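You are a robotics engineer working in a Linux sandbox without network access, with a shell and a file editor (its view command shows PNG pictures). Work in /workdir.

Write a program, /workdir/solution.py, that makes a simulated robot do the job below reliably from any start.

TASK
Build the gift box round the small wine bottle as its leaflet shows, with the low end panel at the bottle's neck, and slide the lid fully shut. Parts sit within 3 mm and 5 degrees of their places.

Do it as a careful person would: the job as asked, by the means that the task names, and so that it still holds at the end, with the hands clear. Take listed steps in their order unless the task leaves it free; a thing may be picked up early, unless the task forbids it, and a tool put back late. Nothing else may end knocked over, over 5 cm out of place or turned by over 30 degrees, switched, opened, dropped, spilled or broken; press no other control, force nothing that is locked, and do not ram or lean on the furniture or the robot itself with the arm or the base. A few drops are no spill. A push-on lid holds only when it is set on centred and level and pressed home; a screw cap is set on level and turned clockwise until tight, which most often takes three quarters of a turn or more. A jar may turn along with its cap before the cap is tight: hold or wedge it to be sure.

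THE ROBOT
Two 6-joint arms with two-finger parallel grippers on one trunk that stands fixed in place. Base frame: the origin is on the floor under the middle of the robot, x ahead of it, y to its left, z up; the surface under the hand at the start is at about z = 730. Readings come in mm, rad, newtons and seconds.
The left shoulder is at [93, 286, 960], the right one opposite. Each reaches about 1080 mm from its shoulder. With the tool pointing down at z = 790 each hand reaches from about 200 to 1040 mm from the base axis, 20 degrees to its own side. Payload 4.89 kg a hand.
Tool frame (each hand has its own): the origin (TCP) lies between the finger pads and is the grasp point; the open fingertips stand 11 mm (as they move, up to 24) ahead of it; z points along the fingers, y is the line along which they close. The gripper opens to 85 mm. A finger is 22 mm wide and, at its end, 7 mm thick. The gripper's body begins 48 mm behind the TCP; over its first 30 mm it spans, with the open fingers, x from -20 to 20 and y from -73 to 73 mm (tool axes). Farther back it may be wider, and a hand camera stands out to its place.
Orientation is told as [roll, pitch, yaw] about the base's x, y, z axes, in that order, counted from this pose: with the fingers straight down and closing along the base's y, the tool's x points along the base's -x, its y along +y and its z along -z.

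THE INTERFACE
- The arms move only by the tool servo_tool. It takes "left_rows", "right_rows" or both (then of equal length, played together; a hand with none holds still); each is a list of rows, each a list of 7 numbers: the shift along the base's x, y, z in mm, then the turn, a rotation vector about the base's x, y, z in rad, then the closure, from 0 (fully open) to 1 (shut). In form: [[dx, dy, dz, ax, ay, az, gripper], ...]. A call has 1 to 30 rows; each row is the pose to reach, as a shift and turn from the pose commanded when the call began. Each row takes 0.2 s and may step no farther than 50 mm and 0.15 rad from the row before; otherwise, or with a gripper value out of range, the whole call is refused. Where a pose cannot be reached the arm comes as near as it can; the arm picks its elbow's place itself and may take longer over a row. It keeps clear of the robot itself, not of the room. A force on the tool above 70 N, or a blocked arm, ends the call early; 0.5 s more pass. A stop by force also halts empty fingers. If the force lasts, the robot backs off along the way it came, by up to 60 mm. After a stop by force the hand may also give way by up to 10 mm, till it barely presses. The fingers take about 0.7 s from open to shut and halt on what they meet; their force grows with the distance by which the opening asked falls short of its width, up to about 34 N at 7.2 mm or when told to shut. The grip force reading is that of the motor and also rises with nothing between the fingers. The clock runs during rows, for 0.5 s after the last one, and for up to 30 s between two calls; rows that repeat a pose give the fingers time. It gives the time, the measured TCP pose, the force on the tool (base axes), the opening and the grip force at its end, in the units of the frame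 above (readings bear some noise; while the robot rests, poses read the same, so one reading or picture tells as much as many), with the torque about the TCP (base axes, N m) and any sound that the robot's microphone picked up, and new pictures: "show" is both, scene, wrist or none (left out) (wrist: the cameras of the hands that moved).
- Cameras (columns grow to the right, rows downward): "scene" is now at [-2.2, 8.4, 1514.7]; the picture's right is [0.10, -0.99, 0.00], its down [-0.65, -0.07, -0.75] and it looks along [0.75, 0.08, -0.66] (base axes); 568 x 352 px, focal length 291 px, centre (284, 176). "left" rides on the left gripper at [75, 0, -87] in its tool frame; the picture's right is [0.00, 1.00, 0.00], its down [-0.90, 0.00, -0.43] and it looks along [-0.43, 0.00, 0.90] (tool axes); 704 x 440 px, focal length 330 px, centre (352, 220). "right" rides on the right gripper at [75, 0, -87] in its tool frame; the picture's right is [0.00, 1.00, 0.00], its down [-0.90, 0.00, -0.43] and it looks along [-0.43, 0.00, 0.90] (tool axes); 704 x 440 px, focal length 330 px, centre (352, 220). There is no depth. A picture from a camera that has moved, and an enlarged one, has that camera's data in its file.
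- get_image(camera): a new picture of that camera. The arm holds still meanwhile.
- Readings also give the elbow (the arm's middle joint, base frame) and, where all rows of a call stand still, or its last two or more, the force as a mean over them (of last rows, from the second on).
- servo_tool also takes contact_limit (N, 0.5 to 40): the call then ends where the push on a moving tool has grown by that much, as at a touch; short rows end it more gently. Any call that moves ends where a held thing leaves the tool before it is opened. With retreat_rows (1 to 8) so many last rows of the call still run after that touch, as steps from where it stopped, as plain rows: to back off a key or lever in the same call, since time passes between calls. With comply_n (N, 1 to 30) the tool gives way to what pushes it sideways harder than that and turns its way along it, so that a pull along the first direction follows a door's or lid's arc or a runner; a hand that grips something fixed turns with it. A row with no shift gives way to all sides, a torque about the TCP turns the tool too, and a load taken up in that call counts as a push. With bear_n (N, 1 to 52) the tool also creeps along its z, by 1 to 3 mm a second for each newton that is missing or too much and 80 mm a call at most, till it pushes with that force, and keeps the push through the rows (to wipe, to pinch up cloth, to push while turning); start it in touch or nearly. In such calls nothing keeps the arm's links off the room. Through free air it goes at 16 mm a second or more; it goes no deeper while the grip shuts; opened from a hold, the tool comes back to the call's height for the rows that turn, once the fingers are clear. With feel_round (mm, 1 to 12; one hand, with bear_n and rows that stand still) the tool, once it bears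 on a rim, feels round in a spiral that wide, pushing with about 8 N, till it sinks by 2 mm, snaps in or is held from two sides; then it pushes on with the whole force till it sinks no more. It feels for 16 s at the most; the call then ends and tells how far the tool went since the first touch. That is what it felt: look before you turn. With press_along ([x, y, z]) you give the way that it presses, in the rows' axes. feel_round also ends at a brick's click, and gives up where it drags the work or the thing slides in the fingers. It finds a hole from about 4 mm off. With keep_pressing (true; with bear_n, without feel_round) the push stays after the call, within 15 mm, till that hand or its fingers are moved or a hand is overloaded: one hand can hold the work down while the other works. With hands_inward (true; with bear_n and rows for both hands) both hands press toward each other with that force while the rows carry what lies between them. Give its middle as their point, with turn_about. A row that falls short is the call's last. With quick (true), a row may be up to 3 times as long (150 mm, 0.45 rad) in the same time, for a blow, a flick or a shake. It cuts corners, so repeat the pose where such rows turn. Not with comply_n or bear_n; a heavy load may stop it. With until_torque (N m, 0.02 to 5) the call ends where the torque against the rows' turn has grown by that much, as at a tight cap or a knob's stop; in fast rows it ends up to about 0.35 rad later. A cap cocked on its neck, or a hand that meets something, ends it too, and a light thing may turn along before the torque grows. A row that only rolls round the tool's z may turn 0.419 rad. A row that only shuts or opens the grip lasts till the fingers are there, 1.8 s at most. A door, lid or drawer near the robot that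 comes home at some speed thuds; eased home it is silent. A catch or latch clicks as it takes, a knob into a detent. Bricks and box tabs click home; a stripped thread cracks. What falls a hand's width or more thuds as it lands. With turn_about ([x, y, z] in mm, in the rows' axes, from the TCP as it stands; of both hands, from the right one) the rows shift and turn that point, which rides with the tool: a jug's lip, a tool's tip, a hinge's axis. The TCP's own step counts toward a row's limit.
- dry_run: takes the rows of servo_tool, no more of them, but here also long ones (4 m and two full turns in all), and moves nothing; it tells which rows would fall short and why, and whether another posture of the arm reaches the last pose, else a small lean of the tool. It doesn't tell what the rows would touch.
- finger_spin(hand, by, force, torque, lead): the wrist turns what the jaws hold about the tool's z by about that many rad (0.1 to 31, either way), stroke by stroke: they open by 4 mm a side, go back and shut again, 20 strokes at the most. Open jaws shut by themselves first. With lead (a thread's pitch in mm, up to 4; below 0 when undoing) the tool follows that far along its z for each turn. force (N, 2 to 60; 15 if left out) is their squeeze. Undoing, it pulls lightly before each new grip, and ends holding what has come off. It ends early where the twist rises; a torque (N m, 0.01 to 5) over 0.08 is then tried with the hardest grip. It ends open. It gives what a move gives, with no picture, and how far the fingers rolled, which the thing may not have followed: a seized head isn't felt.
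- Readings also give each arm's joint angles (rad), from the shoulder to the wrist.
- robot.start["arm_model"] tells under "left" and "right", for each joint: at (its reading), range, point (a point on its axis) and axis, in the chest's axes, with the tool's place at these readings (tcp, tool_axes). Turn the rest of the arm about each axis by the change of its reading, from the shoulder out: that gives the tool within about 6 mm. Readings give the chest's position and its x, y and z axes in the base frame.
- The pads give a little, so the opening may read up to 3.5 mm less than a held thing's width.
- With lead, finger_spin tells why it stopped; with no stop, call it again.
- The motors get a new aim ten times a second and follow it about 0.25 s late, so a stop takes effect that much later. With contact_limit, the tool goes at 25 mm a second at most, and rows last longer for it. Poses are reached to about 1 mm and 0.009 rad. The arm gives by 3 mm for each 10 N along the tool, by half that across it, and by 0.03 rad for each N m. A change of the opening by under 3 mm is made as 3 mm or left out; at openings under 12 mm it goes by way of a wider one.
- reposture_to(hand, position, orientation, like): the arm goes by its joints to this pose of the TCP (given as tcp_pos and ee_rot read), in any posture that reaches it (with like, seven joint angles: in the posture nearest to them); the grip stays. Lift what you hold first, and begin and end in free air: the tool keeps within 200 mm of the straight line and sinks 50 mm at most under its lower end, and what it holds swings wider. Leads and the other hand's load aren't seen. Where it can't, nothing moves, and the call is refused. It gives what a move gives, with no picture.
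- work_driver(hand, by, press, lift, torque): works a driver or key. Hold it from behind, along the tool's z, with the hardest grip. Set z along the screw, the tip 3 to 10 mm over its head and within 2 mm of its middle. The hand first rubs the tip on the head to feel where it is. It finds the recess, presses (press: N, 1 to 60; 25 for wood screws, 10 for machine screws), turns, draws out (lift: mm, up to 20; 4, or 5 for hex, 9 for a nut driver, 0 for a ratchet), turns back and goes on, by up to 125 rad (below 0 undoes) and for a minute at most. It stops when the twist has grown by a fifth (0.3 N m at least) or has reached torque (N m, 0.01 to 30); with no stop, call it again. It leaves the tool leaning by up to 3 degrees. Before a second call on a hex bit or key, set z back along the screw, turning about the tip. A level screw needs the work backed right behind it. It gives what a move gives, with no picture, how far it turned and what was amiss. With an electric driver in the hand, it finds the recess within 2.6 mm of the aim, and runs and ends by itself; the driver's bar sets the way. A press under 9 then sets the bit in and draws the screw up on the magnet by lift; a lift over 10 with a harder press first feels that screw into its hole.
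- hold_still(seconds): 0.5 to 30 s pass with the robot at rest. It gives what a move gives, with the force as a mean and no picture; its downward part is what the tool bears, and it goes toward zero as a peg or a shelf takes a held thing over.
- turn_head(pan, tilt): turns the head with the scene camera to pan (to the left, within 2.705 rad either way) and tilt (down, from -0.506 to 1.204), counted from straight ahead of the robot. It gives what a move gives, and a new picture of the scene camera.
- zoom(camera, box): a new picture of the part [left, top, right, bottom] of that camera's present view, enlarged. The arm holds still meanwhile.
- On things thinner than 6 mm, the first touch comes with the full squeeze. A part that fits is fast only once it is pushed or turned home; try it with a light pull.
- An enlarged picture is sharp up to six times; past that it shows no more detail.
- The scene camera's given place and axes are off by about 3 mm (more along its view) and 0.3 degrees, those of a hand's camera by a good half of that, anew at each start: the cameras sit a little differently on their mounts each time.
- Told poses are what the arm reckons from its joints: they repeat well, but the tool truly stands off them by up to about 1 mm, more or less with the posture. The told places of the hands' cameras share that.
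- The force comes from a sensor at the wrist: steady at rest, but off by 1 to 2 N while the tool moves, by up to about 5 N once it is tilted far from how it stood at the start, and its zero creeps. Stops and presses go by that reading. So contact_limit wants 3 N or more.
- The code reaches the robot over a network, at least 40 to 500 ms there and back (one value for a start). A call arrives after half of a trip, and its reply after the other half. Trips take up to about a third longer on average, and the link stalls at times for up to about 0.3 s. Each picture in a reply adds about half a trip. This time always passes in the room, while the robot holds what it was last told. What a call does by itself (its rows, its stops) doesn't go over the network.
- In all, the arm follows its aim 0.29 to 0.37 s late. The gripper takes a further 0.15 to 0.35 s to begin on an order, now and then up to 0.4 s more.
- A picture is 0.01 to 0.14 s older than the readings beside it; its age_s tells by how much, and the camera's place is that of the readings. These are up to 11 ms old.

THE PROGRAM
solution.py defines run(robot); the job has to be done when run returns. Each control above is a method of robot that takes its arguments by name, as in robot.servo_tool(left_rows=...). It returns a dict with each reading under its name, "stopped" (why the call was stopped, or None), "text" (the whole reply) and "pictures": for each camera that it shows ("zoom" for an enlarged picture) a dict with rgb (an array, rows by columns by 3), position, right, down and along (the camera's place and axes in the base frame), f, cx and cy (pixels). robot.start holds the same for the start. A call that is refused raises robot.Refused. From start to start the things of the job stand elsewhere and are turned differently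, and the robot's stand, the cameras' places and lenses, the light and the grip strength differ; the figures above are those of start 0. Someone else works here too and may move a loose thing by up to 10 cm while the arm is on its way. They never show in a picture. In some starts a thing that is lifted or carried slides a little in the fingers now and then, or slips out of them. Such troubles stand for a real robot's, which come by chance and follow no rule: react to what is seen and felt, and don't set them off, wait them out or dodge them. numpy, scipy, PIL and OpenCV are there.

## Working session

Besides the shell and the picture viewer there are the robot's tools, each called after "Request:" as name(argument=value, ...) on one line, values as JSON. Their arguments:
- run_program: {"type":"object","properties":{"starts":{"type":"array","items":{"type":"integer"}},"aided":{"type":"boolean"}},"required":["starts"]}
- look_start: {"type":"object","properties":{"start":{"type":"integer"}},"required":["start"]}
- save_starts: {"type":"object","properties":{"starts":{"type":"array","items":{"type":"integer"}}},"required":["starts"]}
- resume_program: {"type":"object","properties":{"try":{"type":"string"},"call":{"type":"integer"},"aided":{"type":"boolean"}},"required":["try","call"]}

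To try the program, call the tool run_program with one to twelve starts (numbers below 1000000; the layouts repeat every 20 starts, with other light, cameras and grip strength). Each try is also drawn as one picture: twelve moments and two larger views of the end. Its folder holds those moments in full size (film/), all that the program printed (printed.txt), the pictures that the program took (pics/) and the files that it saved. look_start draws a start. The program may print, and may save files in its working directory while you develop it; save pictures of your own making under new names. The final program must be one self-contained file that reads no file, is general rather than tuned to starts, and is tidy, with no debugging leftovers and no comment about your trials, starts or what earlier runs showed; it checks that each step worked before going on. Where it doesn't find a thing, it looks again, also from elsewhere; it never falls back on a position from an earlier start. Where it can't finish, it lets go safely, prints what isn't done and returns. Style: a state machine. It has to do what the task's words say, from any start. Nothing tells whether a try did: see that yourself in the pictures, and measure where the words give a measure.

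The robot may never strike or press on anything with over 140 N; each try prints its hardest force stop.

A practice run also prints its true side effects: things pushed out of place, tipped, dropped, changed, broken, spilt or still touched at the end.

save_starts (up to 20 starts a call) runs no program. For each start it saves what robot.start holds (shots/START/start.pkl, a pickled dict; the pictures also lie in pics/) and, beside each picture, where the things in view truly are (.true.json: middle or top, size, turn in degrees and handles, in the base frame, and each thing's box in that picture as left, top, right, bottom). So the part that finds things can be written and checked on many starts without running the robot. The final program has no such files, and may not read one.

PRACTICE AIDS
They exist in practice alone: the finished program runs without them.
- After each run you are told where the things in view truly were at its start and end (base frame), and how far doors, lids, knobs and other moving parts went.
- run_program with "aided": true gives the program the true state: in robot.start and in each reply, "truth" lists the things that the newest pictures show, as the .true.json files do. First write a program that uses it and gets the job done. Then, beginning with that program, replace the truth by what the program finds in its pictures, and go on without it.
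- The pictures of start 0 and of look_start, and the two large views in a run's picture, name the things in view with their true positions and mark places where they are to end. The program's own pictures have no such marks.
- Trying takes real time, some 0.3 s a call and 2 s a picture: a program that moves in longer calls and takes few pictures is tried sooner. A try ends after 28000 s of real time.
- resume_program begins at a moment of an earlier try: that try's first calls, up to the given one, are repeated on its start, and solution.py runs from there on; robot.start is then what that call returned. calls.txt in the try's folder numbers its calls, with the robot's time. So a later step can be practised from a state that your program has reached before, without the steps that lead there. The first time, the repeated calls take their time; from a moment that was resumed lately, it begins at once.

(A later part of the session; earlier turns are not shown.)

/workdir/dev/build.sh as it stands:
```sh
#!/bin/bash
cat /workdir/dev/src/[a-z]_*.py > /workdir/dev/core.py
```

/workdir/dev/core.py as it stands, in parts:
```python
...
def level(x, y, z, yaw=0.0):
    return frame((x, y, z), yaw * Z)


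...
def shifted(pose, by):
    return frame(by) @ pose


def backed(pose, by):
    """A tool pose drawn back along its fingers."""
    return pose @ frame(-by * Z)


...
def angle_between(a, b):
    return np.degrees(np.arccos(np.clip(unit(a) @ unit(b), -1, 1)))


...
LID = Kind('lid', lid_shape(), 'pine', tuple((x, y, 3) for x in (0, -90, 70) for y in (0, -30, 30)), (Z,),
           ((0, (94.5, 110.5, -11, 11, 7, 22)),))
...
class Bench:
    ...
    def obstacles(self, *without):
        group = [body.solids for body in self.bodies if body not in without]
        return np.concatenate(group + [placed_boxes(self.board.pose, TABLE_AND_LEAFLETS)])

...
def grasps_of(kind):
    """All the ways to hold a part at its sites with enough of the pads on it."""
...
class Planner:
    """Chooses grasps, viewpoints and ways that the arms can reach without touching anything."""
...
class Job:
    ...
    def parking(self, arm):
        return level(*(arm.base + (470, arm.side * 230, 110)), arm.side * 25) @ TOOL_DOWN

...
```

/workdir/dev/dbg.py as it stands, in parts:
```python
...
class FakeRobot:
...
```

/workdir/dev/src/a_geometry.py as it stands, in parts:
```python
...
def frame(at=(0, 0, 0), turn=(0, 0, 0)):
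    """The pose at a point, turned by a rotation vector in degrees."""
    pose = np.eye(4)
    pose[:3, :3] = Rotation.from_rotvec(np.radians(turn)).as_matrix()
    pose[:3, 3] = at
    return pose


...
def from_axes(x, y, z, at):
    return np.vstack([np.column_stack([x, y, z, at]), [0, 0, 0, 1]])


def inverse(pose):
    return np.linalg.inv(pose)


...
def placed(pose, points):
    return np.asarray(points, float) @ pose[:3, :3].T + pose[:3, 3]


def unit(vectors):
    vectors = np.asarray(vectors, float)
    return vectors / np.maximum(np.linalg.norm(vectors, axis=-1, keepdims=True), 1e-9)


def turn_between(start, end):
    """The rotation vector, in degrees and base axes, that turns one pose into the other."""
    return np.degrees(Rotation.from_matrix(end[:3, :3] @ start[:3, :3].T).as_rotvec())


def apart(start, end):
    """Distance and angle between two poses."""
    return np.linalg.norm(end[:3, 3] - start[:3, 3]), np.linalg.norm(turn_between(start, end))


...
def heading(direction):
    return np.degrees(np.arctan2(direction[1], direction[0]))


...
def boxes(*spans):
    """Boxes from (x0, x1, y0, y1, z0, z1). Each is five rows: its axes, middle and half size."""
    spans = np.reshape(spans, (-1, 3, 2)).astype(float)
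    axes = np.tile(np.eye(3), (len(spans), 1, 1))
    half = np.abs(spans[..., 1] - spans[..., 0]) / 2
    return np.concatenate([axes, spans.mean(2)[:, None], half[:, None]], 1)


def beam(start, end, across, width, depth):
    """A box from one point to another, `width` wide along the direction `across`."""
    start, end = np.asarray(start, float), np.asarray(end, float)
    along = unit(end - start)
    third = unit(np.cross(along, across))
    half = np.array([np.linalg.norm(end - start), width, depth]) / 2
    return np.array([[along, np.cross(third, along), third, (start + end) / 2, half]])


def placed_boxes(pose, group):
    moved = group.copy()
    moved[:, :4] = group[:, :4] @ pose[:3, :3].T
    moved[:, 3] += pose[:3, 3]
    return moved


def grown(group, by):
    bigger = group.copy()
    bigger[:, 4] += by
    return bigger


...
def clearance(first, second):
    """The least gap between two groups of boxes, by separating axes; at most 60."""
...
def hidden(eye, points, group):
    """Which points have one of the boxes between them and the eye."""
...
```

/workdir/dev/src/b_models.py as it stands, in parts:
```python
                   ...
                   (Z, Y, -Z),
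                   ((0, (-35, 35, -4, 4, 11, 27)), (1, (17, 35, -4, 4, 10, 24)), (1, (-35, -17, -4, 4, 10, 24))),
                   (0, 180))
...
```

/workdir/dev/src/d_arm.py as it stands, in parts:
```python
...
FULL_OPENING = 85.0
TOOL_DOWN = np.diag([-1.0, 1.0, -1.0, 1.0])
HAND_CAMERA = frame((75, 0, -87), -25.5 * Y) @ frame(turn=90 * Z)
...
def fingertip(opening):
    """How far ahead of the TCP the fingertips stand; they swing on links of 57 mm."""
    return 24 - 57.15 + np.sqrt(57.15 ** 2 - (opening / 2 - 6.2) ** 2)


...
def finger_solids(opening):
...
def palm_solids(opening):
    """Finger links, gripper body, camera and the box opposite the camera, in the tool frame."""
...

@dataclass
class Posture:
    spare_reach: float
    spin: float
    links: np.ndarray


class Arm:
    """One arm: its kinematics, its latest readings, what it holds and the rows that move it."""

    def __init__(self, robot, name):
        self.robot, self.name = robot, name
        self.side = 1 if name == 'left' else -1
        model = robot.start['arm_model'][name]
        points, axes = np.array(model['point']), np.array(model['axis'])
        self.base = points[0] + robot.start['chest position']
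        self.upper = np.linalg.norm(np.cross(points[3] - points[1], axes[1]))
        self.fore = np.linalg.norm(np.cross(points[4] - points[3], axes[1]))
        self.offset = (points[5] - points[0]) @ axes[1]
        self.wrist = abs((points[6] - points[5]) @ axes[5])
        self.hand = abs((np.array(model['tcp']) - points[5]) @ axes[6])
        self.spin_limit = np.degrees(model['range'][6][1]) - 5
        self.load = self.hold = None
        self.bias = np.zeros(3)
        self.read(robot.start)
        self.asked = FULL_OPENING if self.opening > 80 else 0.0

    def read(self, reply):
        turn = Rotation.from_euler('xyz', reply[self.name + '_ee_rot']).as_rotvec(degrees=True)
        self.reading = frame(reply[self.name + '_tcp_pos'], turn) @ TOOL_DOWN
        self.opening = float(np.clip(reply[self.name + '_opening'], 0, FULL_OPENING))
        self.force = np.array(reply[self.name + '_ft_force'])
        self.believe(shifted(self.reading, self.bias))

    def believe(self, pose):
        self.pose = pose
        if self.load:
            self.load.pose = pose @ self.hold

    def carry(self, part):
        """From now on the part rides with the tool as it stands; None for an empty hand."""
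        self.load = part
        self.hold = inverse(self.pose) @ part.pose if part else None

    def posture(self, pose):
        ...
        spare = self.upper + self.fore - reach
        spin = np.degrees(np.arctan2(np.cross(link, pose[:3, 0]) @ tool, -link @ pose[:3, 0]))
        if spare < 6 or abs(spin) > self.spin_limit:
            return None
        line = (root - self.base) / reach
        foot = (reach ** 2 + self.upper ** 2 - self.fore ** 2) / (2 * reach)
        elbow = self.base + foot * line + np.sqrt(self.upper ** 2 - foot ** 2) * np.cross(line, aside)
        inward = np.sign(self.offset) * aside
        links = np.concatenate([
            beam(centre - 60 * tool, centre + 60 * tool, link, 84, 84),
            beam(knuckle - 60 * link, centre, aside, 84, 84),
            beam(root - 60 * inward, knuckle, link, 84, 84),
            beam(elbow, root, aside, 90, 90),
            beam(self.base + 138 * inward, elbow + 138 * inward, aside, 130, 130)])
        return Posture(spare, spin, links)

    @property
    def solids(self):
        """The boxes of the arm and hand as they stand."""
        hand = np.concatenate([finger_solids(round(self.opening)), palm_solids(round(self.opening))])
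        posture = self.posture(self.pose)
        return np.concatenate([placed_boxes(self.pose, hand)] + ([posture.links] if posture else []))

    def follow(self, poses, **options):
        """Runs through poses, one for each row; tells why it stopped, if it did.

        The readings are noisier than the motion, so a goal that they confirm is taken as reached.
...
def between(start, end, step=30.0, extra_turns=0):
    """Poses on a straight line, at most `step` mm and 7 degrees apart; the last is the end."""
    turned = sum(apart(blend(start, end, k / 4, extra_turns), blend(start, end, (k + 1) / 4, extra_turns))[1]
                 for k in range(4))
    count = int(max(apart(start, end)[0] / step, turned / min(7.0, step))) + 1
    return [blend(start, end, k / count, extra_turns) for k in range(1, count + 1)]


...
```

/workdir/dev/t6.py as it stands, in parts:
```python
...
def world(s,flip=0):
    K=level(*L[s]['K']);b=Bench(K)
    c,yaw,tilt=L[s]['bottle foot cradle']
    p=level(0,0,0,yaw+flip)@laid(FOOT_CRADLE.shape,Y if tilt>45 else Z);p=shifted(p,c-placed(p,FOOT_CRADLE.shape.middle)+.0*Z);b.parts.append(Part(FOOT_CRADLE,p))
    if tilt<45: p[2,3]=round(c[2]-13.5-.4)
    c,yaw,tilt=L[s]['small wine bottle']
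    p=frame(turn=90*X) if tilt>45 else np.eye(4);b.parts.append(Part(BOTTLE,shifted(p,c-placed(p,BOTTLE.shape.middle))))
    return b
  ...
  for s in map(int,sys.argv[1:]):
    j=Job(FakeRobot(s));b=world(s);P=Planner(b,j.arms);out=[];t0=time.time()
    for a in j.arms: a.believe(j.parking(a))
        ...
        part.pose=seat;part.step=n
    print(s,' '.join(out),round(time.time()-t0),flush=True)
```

```bash
cd /workdir/dev; cat > t7.py <<'E'
from t6 import *
from collections import Counter
def why(s,n,flip=0,idx=0):
    j=Job(FakeRobot(s));b=world(s,flip);P=Planner(b,j.arms)
    for m,(kind,seat) in enumerate(STEPS[:n]):
        part=[p for p in b.parts if p.kind is kind and p.step is None][0];part.pose=b.floor.pose@seat;part.step=m
    kind,seat=STEPS[n];seat=b.floor.pose@seat;part=[p for p in b.parts if p.kind is kind and p.step is None][idx]
    ob=b.obstacles(part);C=Counter();best={}
    for tw,g in itertools.product(kind.twins,grasps_of(kind)):
        pick=part.pose@level(0,0,0,tw)@g.pose;place=seat@g.pose
        l=(round(angle_between(pick[:3,2],-Z)),round(angle_between(place[:3,2],-Z)))
        if max(l)>76: continue
        for a in j.arms:
            gp=[P.gap(a,p,g.width,ob) for p in (pick,backed(pick,65),place,shifted(place,(kind.entry+22)*Z))]
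            key=(a.name[0],l,''.join('U' if x==-np.inf else 'c' if x<.8 else '.' for x in gp));C[key]+=1
    print(s,kind.name,flip,idx,[(k[0],k[1],k[2],v) for k,v in sorted(C.items(),key=lambda kv:(-kv[0][2].count('.'),kv[0]))[:9]])
why(5,4);why(5,4,180);why(6,4);why(7,4);why(10,0);why(10,7);why(10,7,0,1)
E
python t7.py
```

```text
5 foot cradle 0 0 [('l', (30, 60), 'c...', 1), ('l', (45, 45), 'c...', 2), ('l', (15, 75), '..UU', 3), ('l', (15, 75), '..cc', 3), ('l', (15, 75), 'c.c.', 5), ('l', (30, 60), 'c.c.', 15), ('l', (30, 60), 'cc..', 5), ('l', (45, 45), 'c.c.', 3), ('l', (45, 45), 'cc..', 10)]
5 foot cradle 180 0 [('l', (15, 75), '..c.', 1), ('l', (15, 75), '..UU', 4), ('l', (15, 75), '..cc', 3), ('l', (15, 75), 'c.c.', 4), ('l', (30, 60), 'UU..', 1), ('l', (30, 60), 'cU..', 5), ('l', (45, 45), 'UU..', 12), ('l', (60, 30), 'UU..', 14), ('l', (75, 15), 'UU..', 28)]
6 foot cradle 0 0 [('r', (30, 60), 'c...', 2), ('l', (15, 75), '..UU', 8), ('l', (75, 15), 'cc..', 28), ('r', (30, 60), 'c.c.', 20), ('r', (45, 45), 'c.c.', 2), ('r', (45, 45), 'cc..', 12), ('r', (60, 30), 'cc..', 14), ('r', (75, 15), 'UU..', 28), ('l', (15, 75), 'c.UU', 56)]
7 foot cradle 0 0 [('l', (15, 15), 'c...', 28), ('l', (0, 0), 'UU..', 104), ('l', (15, 15), 'UU..', 68), ('l', (15, 15), 'c.c.', 32), ('l', (30, 30), 'UU..', 8), ('r', (30, 30), 'UU..', 8), ('r', (45, 45), 'UU..', 24), ('r', (60, 60), 'UU..', 4), ('l', (0, 0), 'UUc.', 96)]
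10 corner post 0 0 [('l', (15, 15), '..UU', 138), ('l', (15, 15), 'UU..', 168), ('l', (30, 30), '..UU', 146), ('l', (30, 30), 'UU..', 163), ('l', (45, 45), '..UU', 160), ('l', (45, 45), 'UU..', 71), ('l', (60, 60), '..UU', 168), ('l', (60, 60), 'UU..', 43), ('r', (0, 0), '..UU', 114)]
10 side panel 0 0 [('l', (45, 45), '.U..', 2), ('l', (0, 0), '..UU', 126), ('l', (15, 15), '..UU', 210), ('l', (30, 30), '..UU', 166), ('l', (30, 30), '.U.U', 42), ('l', (30, 30), 'UU..', 28), ('l', (45, 45), '..UU', 96), ('l', (45, 45), '.U.U', 18), ('l', (45, 45), 'UU..', 69)]
10 side panel 0 1 [('l', (30, 30), '....', 28), ('l', (45, 45), '....', 56), ('l', (30, 30), '...U', 56), ('l', (45, 45), '...U', 18), ('l', (45, 45), '..c.', 3), ('l', (45, 45), '.U..', 11), ('l', (45, 45), 'c...', 3), ('l', (60, 60), '..c.', 4), ('l', (60, 60), '.U..', 9)]
```

```bash
cd /workdir/dev; cat > src/f_planner.py <<'E'
# ---------------------------------------------------------------------------- planning grasps and ways

STAND_OFF = 65.0
HOVER_GAP = 22.0
WAY_GAP = 12.0
TOUCH_GAP = 0.8


@dataclass(eq=False)
class Grasp:
    """A tool pose in the part's frame, the width between the pads, and how poor a hold it is."""
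    pose: np.ndarray
    width: float
    cost: float


@dataclass
class Plan:
    """How an arm takes a part, which counts as turned about its z by `twin`."""
    cost: float
    part: Part
    arm: Arm
    grasp: Grasp
    twin: float
    opening: float
    direct: bool = True


@functools.lru_cache(None)
def grasps_of(kind):
    """All the ways to hold a part at its sites with enough of the pads on it."""
    grasps = []
    for rank, (axis, span) in enumerate(kind.sites):
        box = boxes(span)[0]
        middle, half, closing = box[3], box[4], np.eye(3)[axis]
        width = 2 * half[axis]
        steps = [np.arange(0.5 - h, h) if k != axis else [0.0] for k, h in enumerate(half)]
        face = np.array(list(itertools.product(*steps)))
        for angle, bite in itertools.product(np.arange(0, 360, 7.5), (12, 9, 6, 3, 2)):
            ahead = placed(frame(turn=angle * closing), np.roll(closing, 1))
            across = np.cross(closing, ahead)
            area = np.sum((np.abs(face @ across) < 11) & (face @ ahead < bite))
            tcp = middle + (bite - fingertip(width)) * ahead
            cost = 0.7 * rank + 7 * (1 - area / min(len(face), 500)) + abs(bite - 9) / 20
            for sign in (1, -1) if area >= 90 else ():
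                grasps.append(Grasp(from_axes(sign * across, sign * closing, ahead, tcp), width, cost))
    return [grasp for grasp in grasps if clearance(
        placed_boxes(grasp.pose, palm_solids(round(grasp.width))), kind.shape.solids) > 1]


def lean_cost(pose):
    lean = np.degrees(np.arccos(np.clip(-pose[2, 2], -1, 1)))
    return lean / 20 + (lean / 45) ** 2 if lean < 70 else np.inf


def hand_solids(opening):
    return np.concatenate([finger_solids(round(opening)), grown(palm_solids(round(opening)), 2.0)])


def run_up(kind, seat):
    """The poses through which a part comes to its seat, from where it hovers to the seat itself."""
    if kind is LID:
        return [seat @ frame(length * X) for length in (240, 160, 80, 0)]
    return [shifted(seat, height * Z) for height in (kind.entry + HOVER_GAP, kind.entry / 2, 0)]


class Planner:
    """Chooses grasps, viewpoints and ways that the arms can reach without touching anything."""

    def __init__(self, bench, arms):
        self.bench, self.arms = bench, arms

    def gap(self, arm, pose, opening, obstacles, load=None):
        """The room left round an arm at a tool pose; minus infinity where it can't get."""
        posture = arm.posture(pose)
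        if posture is None:
            return -np.inf
        hand = hand_solids(opening) if load is None else np.concatenate([hand_solids(opening), load])
        return clearance(np.concatenate([placed_boxes(pose, hand), grown(posture.links, 10.0)]), obstacles)

    def rate(self, arm, grasp, poses, obstacles):
        """The cost of working at these tool poses, and how wide the fingers can open at the first."""
        postures = [arm.posture(pose) for pose in poses]
        if None in postures or any(self.gap(arm, p, grasp.width, obstacles) < TOUCH_GAP for p in poses):
            return np.inf, None
        spare, spin = min(p.spare_reach for p in postures), max(abs(p.spin) for p in postures)
        cost = max(0, 45 - spare) / 12 + max(0, spin - 100) / 40 + max(0, -arm.side * poses[0][1, 3]) / 150
        for wider, penalty in ((20, 0), (10, 0.7)):
            opening = min(FULL_OPENING, grasp.width + wider)
            if all(self.gap(arm, pose, opening, obstacles) >= TOUCH_GAP for pose in poses[:2]):
                return cost + penalty, opening
        return np.inf, None

    def rate_pick(self, arm, grasp, pose, obstacles):
        tool = pose @ grasp.pose
        return self.rate(arm, grasp, [tool, backed(tool, STAND_OFF), shifted(tool, 30 * Z)], obstacles)

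    def rate_place(self, arm, grasp, kind, seat, obstacles):
        tools = [pose @ grasp.pose for pose in run_up(kind, seat)]
        return self.rate(arm, grasp, [tools[-1], backed(tools[-1], 25), *tools[:-1]], obstacles)

    def picks(self, part, seat=None):
        """The ways to take a part as (least cost, twin, grasp), the most promising first."""
        options = []
        for twin in part.kind.twins:
            pose = part.pose @ level(0, 0, 0, twin)
            for grasp in grasps_of(part.kind):
                cost = grasp.cost + lean_cost(pose @ grasp.pose)
                options.append((cost if seat is None else cost + lean_cost(seat @ grasp.pose), twin, grasp))
        return sorted((option for option in options if option[0] < np.inf), key=lambda option: option[0])

    def plan(self, part, seat):
        """The best way for one hand to bring a part to its seat; None if there is none."""
        obstacles, best = self.bench.obstacles(part), None
        for least, twin, grasp in self.picks(part, seat):
            if best and least > best.cost - 0.3:
                break
            for arm in self.arms:
                cost, opening = self.rate_pick(arm, grasp, part.pose @ level(0, 0, 0, twin), obstacles)
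                if cost < np.inf:
                    cost += least + self.rate_place(arm, grasp, part.kind, seat, obstacles)[0]
                if cost < (best.cost if best else np.inf):
                    best = Plan(cost, part, arm, grasp, twin, opening)
        return best

    def plan_fetch(self, part, seat):
        """A way to take a part so that the other hand can take it over; None if there is none."""
        obstacles, tried = self.bench.obstacles(part), []
        for least, twin, grasp in self.picks(part):
            for arm in self.arms:
                if any(arm is other and np.all(apart(grasp.pose, pose) < np.array([10, 20])) for other, pose in tried):
                    continue
                cost, opening = self.rate_pick(arm, grasp, part.pose @ level(0, 0, 0, twin), obstacles)
                if cost < 4:
                    tried.append((arm, grasp.pose))
                    if self.plan_meeting(part, seat, arm, grasp.pose, opening):
                        return Plan(least + cost, part, arm, grasp, twin, opening, direct=False)
        return None

    def plan_meeting(self, part, seat, giver, held, opening):
        """Where a hand, at pose `held` in the part's frame, offers the part, and how the other takes it."""
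        taker = next(arm for arm in self.arms if arm is not giver)
        obstacles = self.bench.obstacles(part)
        giving = placed_boxes(held, np.concatenate([hand_solids(opening), hand_solids(max(opening - 20, 0))]))
        options = [(grasp.cost + lean_cost(seat @ grasp.pose), grasp) for grasp in grasps_of(part.kind)]
        for cost, grasp in sorted(options, key=lambda option: option[0]):
            wide = min(FULL_OPENING, grasp.width + 20)
            if cost == np.inf or angle_between(held[:3, 2], grasp.pose[:3, 2]) < 55 or min(
                    clearance(placed_boxes(grasp.pose, hand_solids(w)), giving) for w in (wide, grasp.width)) < 2.5:
                continue
            if self.rate_place(taker, grasp, part.kind, seat, obstacles)[0] == np.inf:
                continue
            for pose in self.meeting_poses(part, giver, held, grasp.pose):
                tools = [(giver, pose @ held), (taker, pose @ grasp.pose)]
                gaps = [self.gap(arm, backed(tool, back), FULL_OPENING, obstacles)
                        for arm, tool in tools for back in (0, STAND_OFF)]
                if min(gaps) > 20 and clearance(placed_boxes(pose, part.shape.solids), obstacles) > 25 and \
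                        clearance(*(arm.posture(tool).links for arm, tool in tools)) > 50:
                    return pose @ held, Plan(cost, part, taker, grasp, 0, wide)
        return None

    def meeting_poses(self, part, giver, held, taken):
        """Poses of a part over the board's front in which each hand comes from its own side."""
        down, across = unit(held[:3, 2] + taken[:3, 2]), unit(held[:3, 2] - taken[:3, 2])
        own = from_axes(across, down, np.cross(across, down), part.shape.middle)
        for height, tip, yaw in itertools.product((110, 160), (0, 25), (0, 30, -30)):
            place = (min(self.bench.board.pose[0, 3] - 130, 640), 0, self.bench.board.pose[2, 3] + height)
            upright = from_axes(-giver.side * Y, -Z, giver.side * X, (0, 0, 0))
            yield level(*place, yaw) @ frame(turn=-tip * Y) @ upright @ inverse(own)

    def surroundings(self, arm):
        """What an arm has to keep clear of as things stand, and its load in the tool's frame."""
        others = [grown(other.solids, 0.0 if other.load or arm.load else 25.0) for other in self.arms if other is not arm]
        load = placed_boxes(arm.hold, arm.load.shape.solids) if arm.load else None
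        return np.concatenate([self.bench.obstacles(arm.load), *others]), load

    def way(self, arm, goal):
        """Rows to a tool pose: straight, or else up, across and down. None if no way is free."""
        obstacles, load = self.surroundings(arm)

        def gap(pose):
            return self.gap(arm, pose, arm.opening, obstacles, load)

        def is_free(poses, margin):
            return all(gap(pose) >= margin for pose in poses[::-1])

        @functools.lru_cache(None)
        def vias(end, height):
            pose = (arm.pose, goal)[end]
            inward = unit((arm.base - pose[:3, 3]) * (1, 1, 0))
            places = [shifted(pose, pull * inward + (height - pose[2, 3]) * Z) for pull in (0, 40, 90, 160)]
            return [via for via in places if gap(via) >= WAY_GAP and is_free(between(pose, via, 15.0), margins[end])]

        margins = [min(WAY_GAP, gap(pose) - 1) for pose in (arm.pose, goal)]
        if margins[1] < -1:
            return None
        straight = between(arm.pose, goal, 20.0)
        if is_free(straight, WAY_GAP if len(straight) > 2 else min(margins)):
            return between(arm.pose, goal)
        top = max(arm.pose[2, 3], goal[2, 3])
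        for turns, rise in itertools.product((0, 1, -1), (0, 30, 60, 100, 150, 220, -40)):
            for first, last in itertools.product(vias(0, top + rise), vias(1, top + rise)):
                if is_free(between(first, last, 20.0, turns), WAY_GAP):
                    return between(arm.pose, first) + between(first, last, 30.0, turns) + between(last, goal)
        return None

    def viewpoints(self, arm, target, distance, yaws=(0, 45, -45, 90, -90), leans=(0, 15, 30, 45)):
        """Tool poses from which a hand sees a point, the steepest first.

        Yaw counts from the arm's own direction, and the hand leans back towards its shoulder.
        """
        outward = unit((target - arm.base) * (1, 1, 0))
        in_tool = placed(HAND_CAMERA, distance * unit((0, -0.15, 1)))
        obstacles, _ = self.surroundings(arm)
        scenery = self.bench.obstacles()
        for lean, yaw in itertools.product(leans, yaws):
            turn = frame(turn=lean * np.cross(outward, Z)) @ level(0, 0, 0, heading(outward) + yaw) @ TOOL_DOWN
            pose = shifted(turn, target - placed(turn, in_tool))
            eye = placed(pose, HAND_CAMERA[:3, 3])
            in_sight = not hidden(eye, target[None] + 0.1 * (eye - target), scenery)[0]
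            if in_sight and self.gap(arm, pose, FULL_OPENING, obstacles) > 20:
                yield pose


E
python - <<'E'
s=open('src/d_arm.py').read()
old=s[s.index("@dataclass\nclass Posture"):s.index("class Arm:")]
s=s.replace(old,'''@dataclass
class Posture:
    """How much reach an arm has left, how far its wrist is spun, and the beams along its links."""
    spare_reach: float
    spin: float
    beams: list

    @functools.cached_property
    def links(self):
        return np.concatenate([beam(start, end, across, size, size) for start, end, across, size in self.beams])


''')
old=s[s.index("        links = np.concatenate([\n            beam(centre"):s.index("    @property\n    def solids(self):\n        \"\"\"The boxes of the arm")]
s=s.replace(old,'''        return Posture(spare, spin, [
            (centre - 60 * tool, centre + 60 * tool, link, 84), (knuckle - 60 * link, centre, aside, 84),
            (root - 60 * inward, knuckle, link, 84), (elbow, root, aside, 90),
            (self.base + 138 * inward, elbow + 138 * inward, aside, 130)])

''')
s=s.replace("np.cross(","cross(")
open('src/d_arm.py','w').write(s)
s=open('src/a_geometry.py').read()
s=s.replace('''def turn_between(''','''def cross(a, b):
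    """The cross product of two single vectors, much faster than numpy's."""
    return np.array([a[1] * b[2] - a[2] * b[1], a[2] * b[0] - a[0] * b[2], a[0] * b[1] - a[1] * b[0]])


def turn_between(''').replace("unit(np.cross(along, across))","unit(cross(along, across))").replace("np.cross(third, along)","cross(third, along)")
open('src/a_geometry.py','w').write(s)
s=open('t6.py').read()
i=s.index("        app=[");k=s.index("    print(s,' '")
s=s[:i]+'''        cands=[p for p in b.parts if p.kind is kind and p.step is None]
        pls=[pl for pl in (P.plan(p,seat) for p in cands) if pl]
        pl=min(pls,key=lambda p:p.cost) if pls else P.plan_fetch(cands[0],seat)
        part=pl.part if pl else cands[0]
        if pl is None: out.append(f'{kind.name[:4]}:NONE')
        else:
            pick=part.pose@level(0,0,0,pl.twin)@pl.grasp.pose
            out.append(f'{kind.name[:2]}:{pl.arm.name[0]}{angle_between(pick[:3,2],-Z):.0f}c{pl.cost:.0f}')
            a=pl.arm;a.opening=pl.opening;ok=[P.way(a,backed(pick,STAND_OFF)) is not None]
            part.pose=part.pose@level(0,0,0,pl.twin);a.believe(pick);a.carry(part);a.believe(shifted(pick,30*Z));a.opening=pl.grasp.width
            if not pl.direct:
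                tool,p2=P.plan_meeting(part,seat,a,pl.grasp.pose,pl.opening)
                ok.append(P.way(a,tool) is not None);a.believe(tool);t=p2.arm;t.opening=p2.opening
                ok.append(P.way(t,backed(part.pose@p2.grasp.pose,STAND_OFF)) is not None)
                t.believe(part.pose@p2.grasp.pose);t.carry(part);a.carry(None);a.believe(backed(tool,STAND_OFF));ok.append(P.way(a,j.parking(a)) is not None);a.believe(j.parking(a))
                a=t;pl=p2;a.opening=pl.grasp.width;out[-1]+=f'>{pl.cost:.0f}{pl.grasp.pose[:3,3]}'
            place=seat@pl.grasp.pose
            ok.append(P.way(a,run_up(kind,seat)[0]@pl.grasp.pose) is not None)
            a.believe(place);a.carry(None);a.believe(backed(place,25));ok.append(P.way(a,j.parking(a)) is not None);a.believe(j.parking(a))
            if not all(ok): out[-1]+='!'+''.join(str(int(o)) for o in ok)
        part.pose=seat;part.step=n
'''+s[k:]
s=s.replace("b=world(s)","b=world(s%100,180*(s//100))").replace("FakeRobot(s)","FakeRobot(s%100)")
open('t6.py','w').write(s)
E
bash build.sh; (timeout 570 python t6.py 0 5 105 6 106 7 12 > /tmp/p1.txt 2>&1 &); timeout 570 python t6.py 10 11 111 18 118 19 119 >/tmp/p2.txt 2>&1; sleep 5; cat /tmp/p1.txt /tmp/p2.txt
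```

```text
0 co:l0c1 co:r15c2 co:l0c1 co:r0c0 fo:l0c7 ne:l0c1 bo:r52c8 si:l0c2 si:l0c0 ta:l0c1 lo:l0c2 li:r7c1 8
5 co:r0c1 co:r0c0 co:r0c1 co:r0c0 foot:NONE ne:l0c1 bo:r0c1 si:l0c0 si:l0c0 ta:l0c1 lo:l0c1 li:r0c0 4
105 co:r0c1 co:r0c0 co:r0c1 co:r0c0 foot:NONE ne:l0c1 bo:r0c1 si:l0c0 si:l0c0 ta:l0c1 lo:l0c1 li:r0c0 3
6 co:r7c2 co:r0c0 co:r0c1 co:r0c0 foot:NONE ne:r0c2 bo:r45c7 si:l15c4 si:l0c1 ta:l0c1 lo:l15c7 li:r0c0 7
106 co:r7c2 co:r0c0 co:r0c1 co:r0c0 foot:NONE ne:r0c2 bo:r45c7 si:l15c4 si:l0c1 ta:l0c1 lo:l15c7 li:r0c0 7
7 co:l23c6 co:r22c3 co:l8c3 co:r0c0 fo:l8c4 ne:l22c4 bo:r38c9 si:l30c8 si:l0c2 ta:l0c1 lo:l15c6 li:r7c2 12
12 co:l0c1 co:r8c2 co:l7c2 co:r0c0 fo:l15c3 ne:l0c1 bo:r52c8 si:l0c3 si:l0c0 ta:l0c1 lo:l15c4 li:r0c0 7
10 co:l30c8 co:r15c3 co:r23c4 co:r0c0 fo:l7c3 ne:l22c6 bo:r45c7 si:l38c9!101 si:l0c2 ta:l0c1 lo:l30c7 li:r7c1 14
11 co:l0c1 co:r0c0 co:r0c2 co:r0c0 foot:NONE ne:l0c1 bo:r52c8 si:l0c0 si:l0c0 ta:l0c1 lo:l0c0 li:r0c0 6
111 co:l0c1 co:r0c0 co:r0c2 co:r0c0 foot:NONE ne:l0c1 bo:r52c8 si:l0c0 si:l0c0 ta:l0c1 lo:l0c0 li:r0c0 6
18 co:r7c2 co:r0c0 co:r0c1 co:r0c0 foot:NONE ne:r0c2 bo:r0c0 si:l15c4 si:l0c1 ta:l0c1 lo:l15c7 li:r0c0 6
118 co:r7c2 co:r0c0 co:r0c1 co:r0c0 foot:NONE ne:r0c2 bo:r0c0 si:l15c4 si:l0c1 ta:l0c1 lo:l15c7 li:r0c0 8
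19 co:l8c3 co:r0c0 co:r0c1 co:r0c0 foot:NONE ne:l8c2 bo:r0c0 si:l7c3 si:l0c0 ta:l0c1 lo:l15c4 li:r0c0 4
119 co:l8c3 co:r0c0 co:r0c1 co:r0c0 foot:NONE ne:l8c2 bo:r0c0 si:l7c3 si:l0c0 ta:l0c1 lo:l15c4 li:r0c0 5
```

```bash
cd /workdir/dev; python - <<'E'
s=open('src/b_models.py').read()
s=s.replace("((0, (-35, 35, -4, 4, 11, 27)), (1, (17, 35, -4, 4, 10, 24)), (1, (-35, -17, -4, 4, 10, 24))),","((0, (-35, 35, -4, 4, 11, 27)), (0, (-35, 35, -4, 4, 0, 16)),\n                    (1, (9, 31, -4, 4, 10, 21)), (1, (-31, -9, -4, 4, 10, 21))),")
open('src/b_models.py','w').write(s)
s=open('src/f_planner.py').read()
old=s[s.index("        @functools.lru_cache(None)\n        def vias"):s.index("        margins = [min")]
s=s.replace(old,'''        def pulled(pose, by):
            return shifted(pose, by * unit((arm.base - pose[:3, 3]) * (1, 1, 0)))

        @functools.lru_cache(None)
        def vias(end, height):
            pose = (arm.pose, goal)[end]
            places = [pulled(shifted(pose, (height - pose[2, 3]) * Z), by) for by in (0, 40, 90, 160)]
            return [via for via in places if gap(via) >= WAY_GAP and is_free(between(pose, via, 15.0), margins[end])]

''')
old=s[s.index("        for turns, rise in itertools"):s.index("    def viewpoints")]
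s=s.replace(old,'''        for bow, turns, rise in itertools.product((0, 130), (0, 1, -1), (0, 30, 60, 100, 150, 220, -40)):
            for first, last in itertools.product(vias(0, top + rise)[:2], vias(1, top + rise)[:2]):
                across = between(first, last, 25.0, turns)
                across = [pulled(pose, bow * np.sin(np.pi * (k + 1) / len(across))) for k, pose in enumerate(across)]
                if is_free(across, WAY_GAP):
                    across = [row for a, b in zip([first] + across, across) for row in between(a, b, 40.0)]
                    return between(arm.pose, first) + across + between(last, goal)
        return None

''')
open('src/f_planner.py','w').write(s)
s=open('src/d_arm.py').read()
s=s.replace("count = int(max(apart(start, end)[0] / step, turned / min(7.0, step))) + 1","count = int(max(apart(start, end)[0] / step, turned / min(7.0, step)) - 0.01) + 1")
open('src/d_arm.py','w').write(s)
E
bash build.sh; (timeout 570 python t6.py 5 105 6 106 7 > /tmp/p1.txt 2>&1 &); timeout 570 python t6.py 10 11 111 18 118 119 >/tmp/p2.txt 2>&1; sleep 5; cat /tmp/p1.txt /tmp/p2.txt
```

```text
5 co:r0c1 co:r0c0 co:r0c1 co:r0c0 foot:NONE ne:l0c1 bo:r0c1 si:l0c0 si:l0c0 ta:l0c1 lo:l0c1 li:r0c0 8
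105 co:r0c1 co:r0c0 co:r0c1 co:r0c0 foot:NONE ne:l0c1 bo:r0c1 si:l0c0 si:l0c0 ta:l0c1 lo:l0c1 li:r0c0 7
6 co:r7c2 co:r0c0 co:r0c1 co:r0c0 foot:NONE ne:r0c2 bo:r45c7 si:l15c4 si:l0c1 ta:l0c1 lo:l15c7 li:r0c0 10
106 co:r7c2 co:r0c0 co:r0c1 co:r0c0 foot:NONE ne:r0c2 bo:r45c7 si:l15c4 si:l0c1 ta:l0c1 lo:l15c7 li:r0c0 11
7 co:l23c6 co:r22c3 co:l8c3 co:r0c0 fo:l8c4 ne:l22c4 bo:r38c9 si:l30c8 si:l0c2 ta:l0c1 lo:l15c6 li:r7c2 14
10 co:l30c8 co:r15c3 co:r23c4 co:r0c0 fo:l0c5 ne:l22c6 bo:r45c7 si:l38c9 si:l0c2 ta:l0c1 lo:l30c7 li:r7c1 14
11 co:l0c1 co:r0c0 co:r0c2 co:r0c0 foot:NONE ne:l0c1 bo:r52c8 si:l0c0 si:l0c0 ta:l0c1 lo:l0c0 li:r0c0 9
111 co:l0c1 co:r0c0 co:r0c2 co:r0c0 foot:NONE ne:l0c1 bo:r52c8 si:l0c0 si:l0c0 ta:l0c1 lo:l0c0 li:r0c0 9
18 co:r7c2 co:r0c0 co:r0c1 co:r0c0 foot:NONE ne:r0c2 bo:r0c0 si:l15c4 si:l0c1 ta:l0c1 lo:l15c7 li:r0c0 9
118 co:r7c2 co:r0c0 co:r0c1 co:r0c0 foot:NONE ne:r0c2 bo:r0c0 si:l15c4 si:l0c1 ta:l0c1 lo:l15c7 li:r0c0 9
119 co:l8c3 co:r0c0 co:r0c1 co:r0c0 foot:NONE ne:l8c2 bo:r0c0 si:l7c3 si:l0c0 ta:l0c1 lo:l15c4 li:r0c0 6
```

```bash
cd /workdir/dev; cat > t7.py <<'E'
from t6 import *
from collections import Counter
j=Job(FakeRobot(5));b=world(5);P=Planner(b,j.arms)
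kind,seat=STEPS[4];seat=b.floor.pose@seat;part=[p for p in b.parts if p.kind is kind][0];ob=b.obstacles(part)
n=0
for least,tw,g in P.picks(part):
    a=j.arms[0];c,o=P.rate_pick(a,g,part.pose@level(0,0,0,tw),ob)
    if c<np.inf:
        n+=1
        if n>2: break
        print(least,c,o,g.pose[:3,3],g.pose[:3,2],g.width)
        giving=placed_boxes(g.pose,np.concatenate([hand_solids(o),hand_solids(o-20)]))
        R=[(round(min(clearance(placed_boxes(h.pose,hand_solids(w)),giving) for w in (h.width,min(85,h.width+20))),1),h.width,h.pose[:3,3].round().tolist(),round(angle_between(h.pose[:3,2],-Z))) for h in grasps_of(kind) if lean_cost(seat@h.pose)<9]
        print(sorted(R)[::-1][:6])
E
python t7.py
```

```text
1.175 0.0 85.0 [ 0. 13. 19.] [ 0. -1.  0.] 70.0
[(np.float64(2.6), np.float64(8.0), [7.0, 0.0, 33.0], 38), (np.float64(2.6), np.float64(8.0), [7.0, 0.0, 33.0], 38), (np.float64(2.6), np.float64(8.0), [-7.0, 0.0, 33.0], 38), (np.float64(2.6), np.float64(8.0), [-7.0, 0.0, 33.0], 38), (np.float64(2.0), np.float64(8.0), [9.0, 0.0, 35.0], 30), (np.float64(2.0), np.float64(8.0), [9.0, 0.0, 35.0], 30)]
1.175 1.2184026807823158 85.0 [ 0. 13. 19.] [ 0. -1.  0.] 70.0
[(np.float64(2.6), np.float64(8.0), [7.0, 0.0, 33.0], 38), (np.float64(2.6), np.float64(8.0), [7.0, 0.0, 33.0], 38), (np.float64(2.6), np.float64(8.0), [-7.0, 0.0, 33.0], 38), (np.float64(2.6), np.float64(8.0), [-7.0, 0.0, 33.0], 38), (np.float64(2.0), np.float64(8.0), [9.0, 0.0, 35.0], 30), (np.float64(2.0), np.float64(8.0), [9.0, 0.0, 35.0], 30)]
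```

```bash
cd /workdir/dev; python - <<'E'
s=open('src/f_planner.py').read()
s=s.replace("self.plan_meeting(part, seat, arm, grasp.pose, opening)","self.plan_meeting(part, seat, arm, grasp.pose, grasp.width)")
s=s.replace("def plan_meeting(self, part, seat, giver, held, opening):","def plan_meeting(self, part, seat, giver, held, width):")
s=s.replace("np.concatenate([hand_solids(opening), hand_solids(max(opening - 20, 0))])","np.concatenate([hand_solids(width), hand_solids(min(FULL_OPENING, width + 14))])")
open('src/f_planner.py','w').write(s)
E
sed -i 's/pl.grasp.pose,pl.opening)/pl.grasp.pose,pl.grasp.width)/' t6.py
bash build.sh; (timeout 570 python t6.py 5 105 6 106 19 > /tmp/p1.txt 2>&1 &); timeout 570 python t6.py 11 111 18 118 119 >/tmp/p2.txt 2>&1; sleep 5; cat /tmp/p1.txt /tmp/p2.txt
```

```text
5 co:r0c1 co:r0c0 co:r0c1 co:r0c0 fo:l0c1>4[17.  0. 36.] ne:l0c1 bo:r0c1 si:l0c0 si:l0c0 ta:l0c1 lo:l0c1 li:r0c0 5
105 co:r0c1 co:r0c0 co:r0c1 co:r0c0 fo:l0c2>4[17.  0. 36.] ne:l0c1 bo:r0c1 si:l0c0 si:l0c0 ta:l0c1 lo:l0c1 li:r0c0 4
6 co:r7c2 co:r0c0 co:r0c1 co:r0c0 fo:l0c1>4[17.  0. 36.] ne:r0c2 bo:r45c7 si:l15c4 si:l0c1 ta:l0c1 lo:l15c7 li:r0c0 7
106 co:r7c2 co:r0c0 co:r0c1 co:r0c0 fo:l0c1>4[17.  0. 36.] ne:r0c2 bo:r45c7 si:l15c4 si:l0c1 ta:l0c1 lo:l15c7 li:r0c0 7
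19 co:l8c3 co:r0c0 co:r0c1 co:r0c0 fo:l0c2>2[20.  0. 33.] ne:l8c2 bo:r0c0 si:l7c3 si:l0c0 ta:l0c1 lo:l15c4 li:r0c0 4
11 co:l0c1 co:r0c0 co:r0c2 co:r0c0 fo:l0c1>4[17.  0. 36.] ne:l0c1 bo:r52c8 si:l0c0 si:l0c0 ta:l0c1 lo:l0c0 li:r0c0 7
111 co:l0c1 co:r0c0 co:r0c2 co:r0c0 fo:l0c2>4[17.  0. 36.] ne:l0c1 bo:r52c8 si:l0c0 si:l0c0 ta:l0c1 lo:l0c0 li:r0c0 5
18 co:r7c2 co:r0c0 co:r0c1 co:r0c0 fo:l0c2>2[20.  0. 33.] ne:r0c2 bo:r0c0 si:l15c4 si:l0c1 ta:l0c1 lo:l15c7 li:r0c0 6
118 co:r7c2 co:r0c0 co:r0c1 co:r0c0 fo:r0c3>4[17.  0. 36.] ne:r0c2 bo:r0c0 si:l15c4 si:l0c1 ta:l0c1 lo:l15c7 li:r0c0 7
119 co:l8c3 co:r0c0 co:r0c1 co:r0c0 fo:l0c3>4[17.  0. 36.] ne:l8c2 bo:r0c0 si:l7c3 si:l0c0 ta:l0c1 lo:l15c4 li:r0c0 4
```

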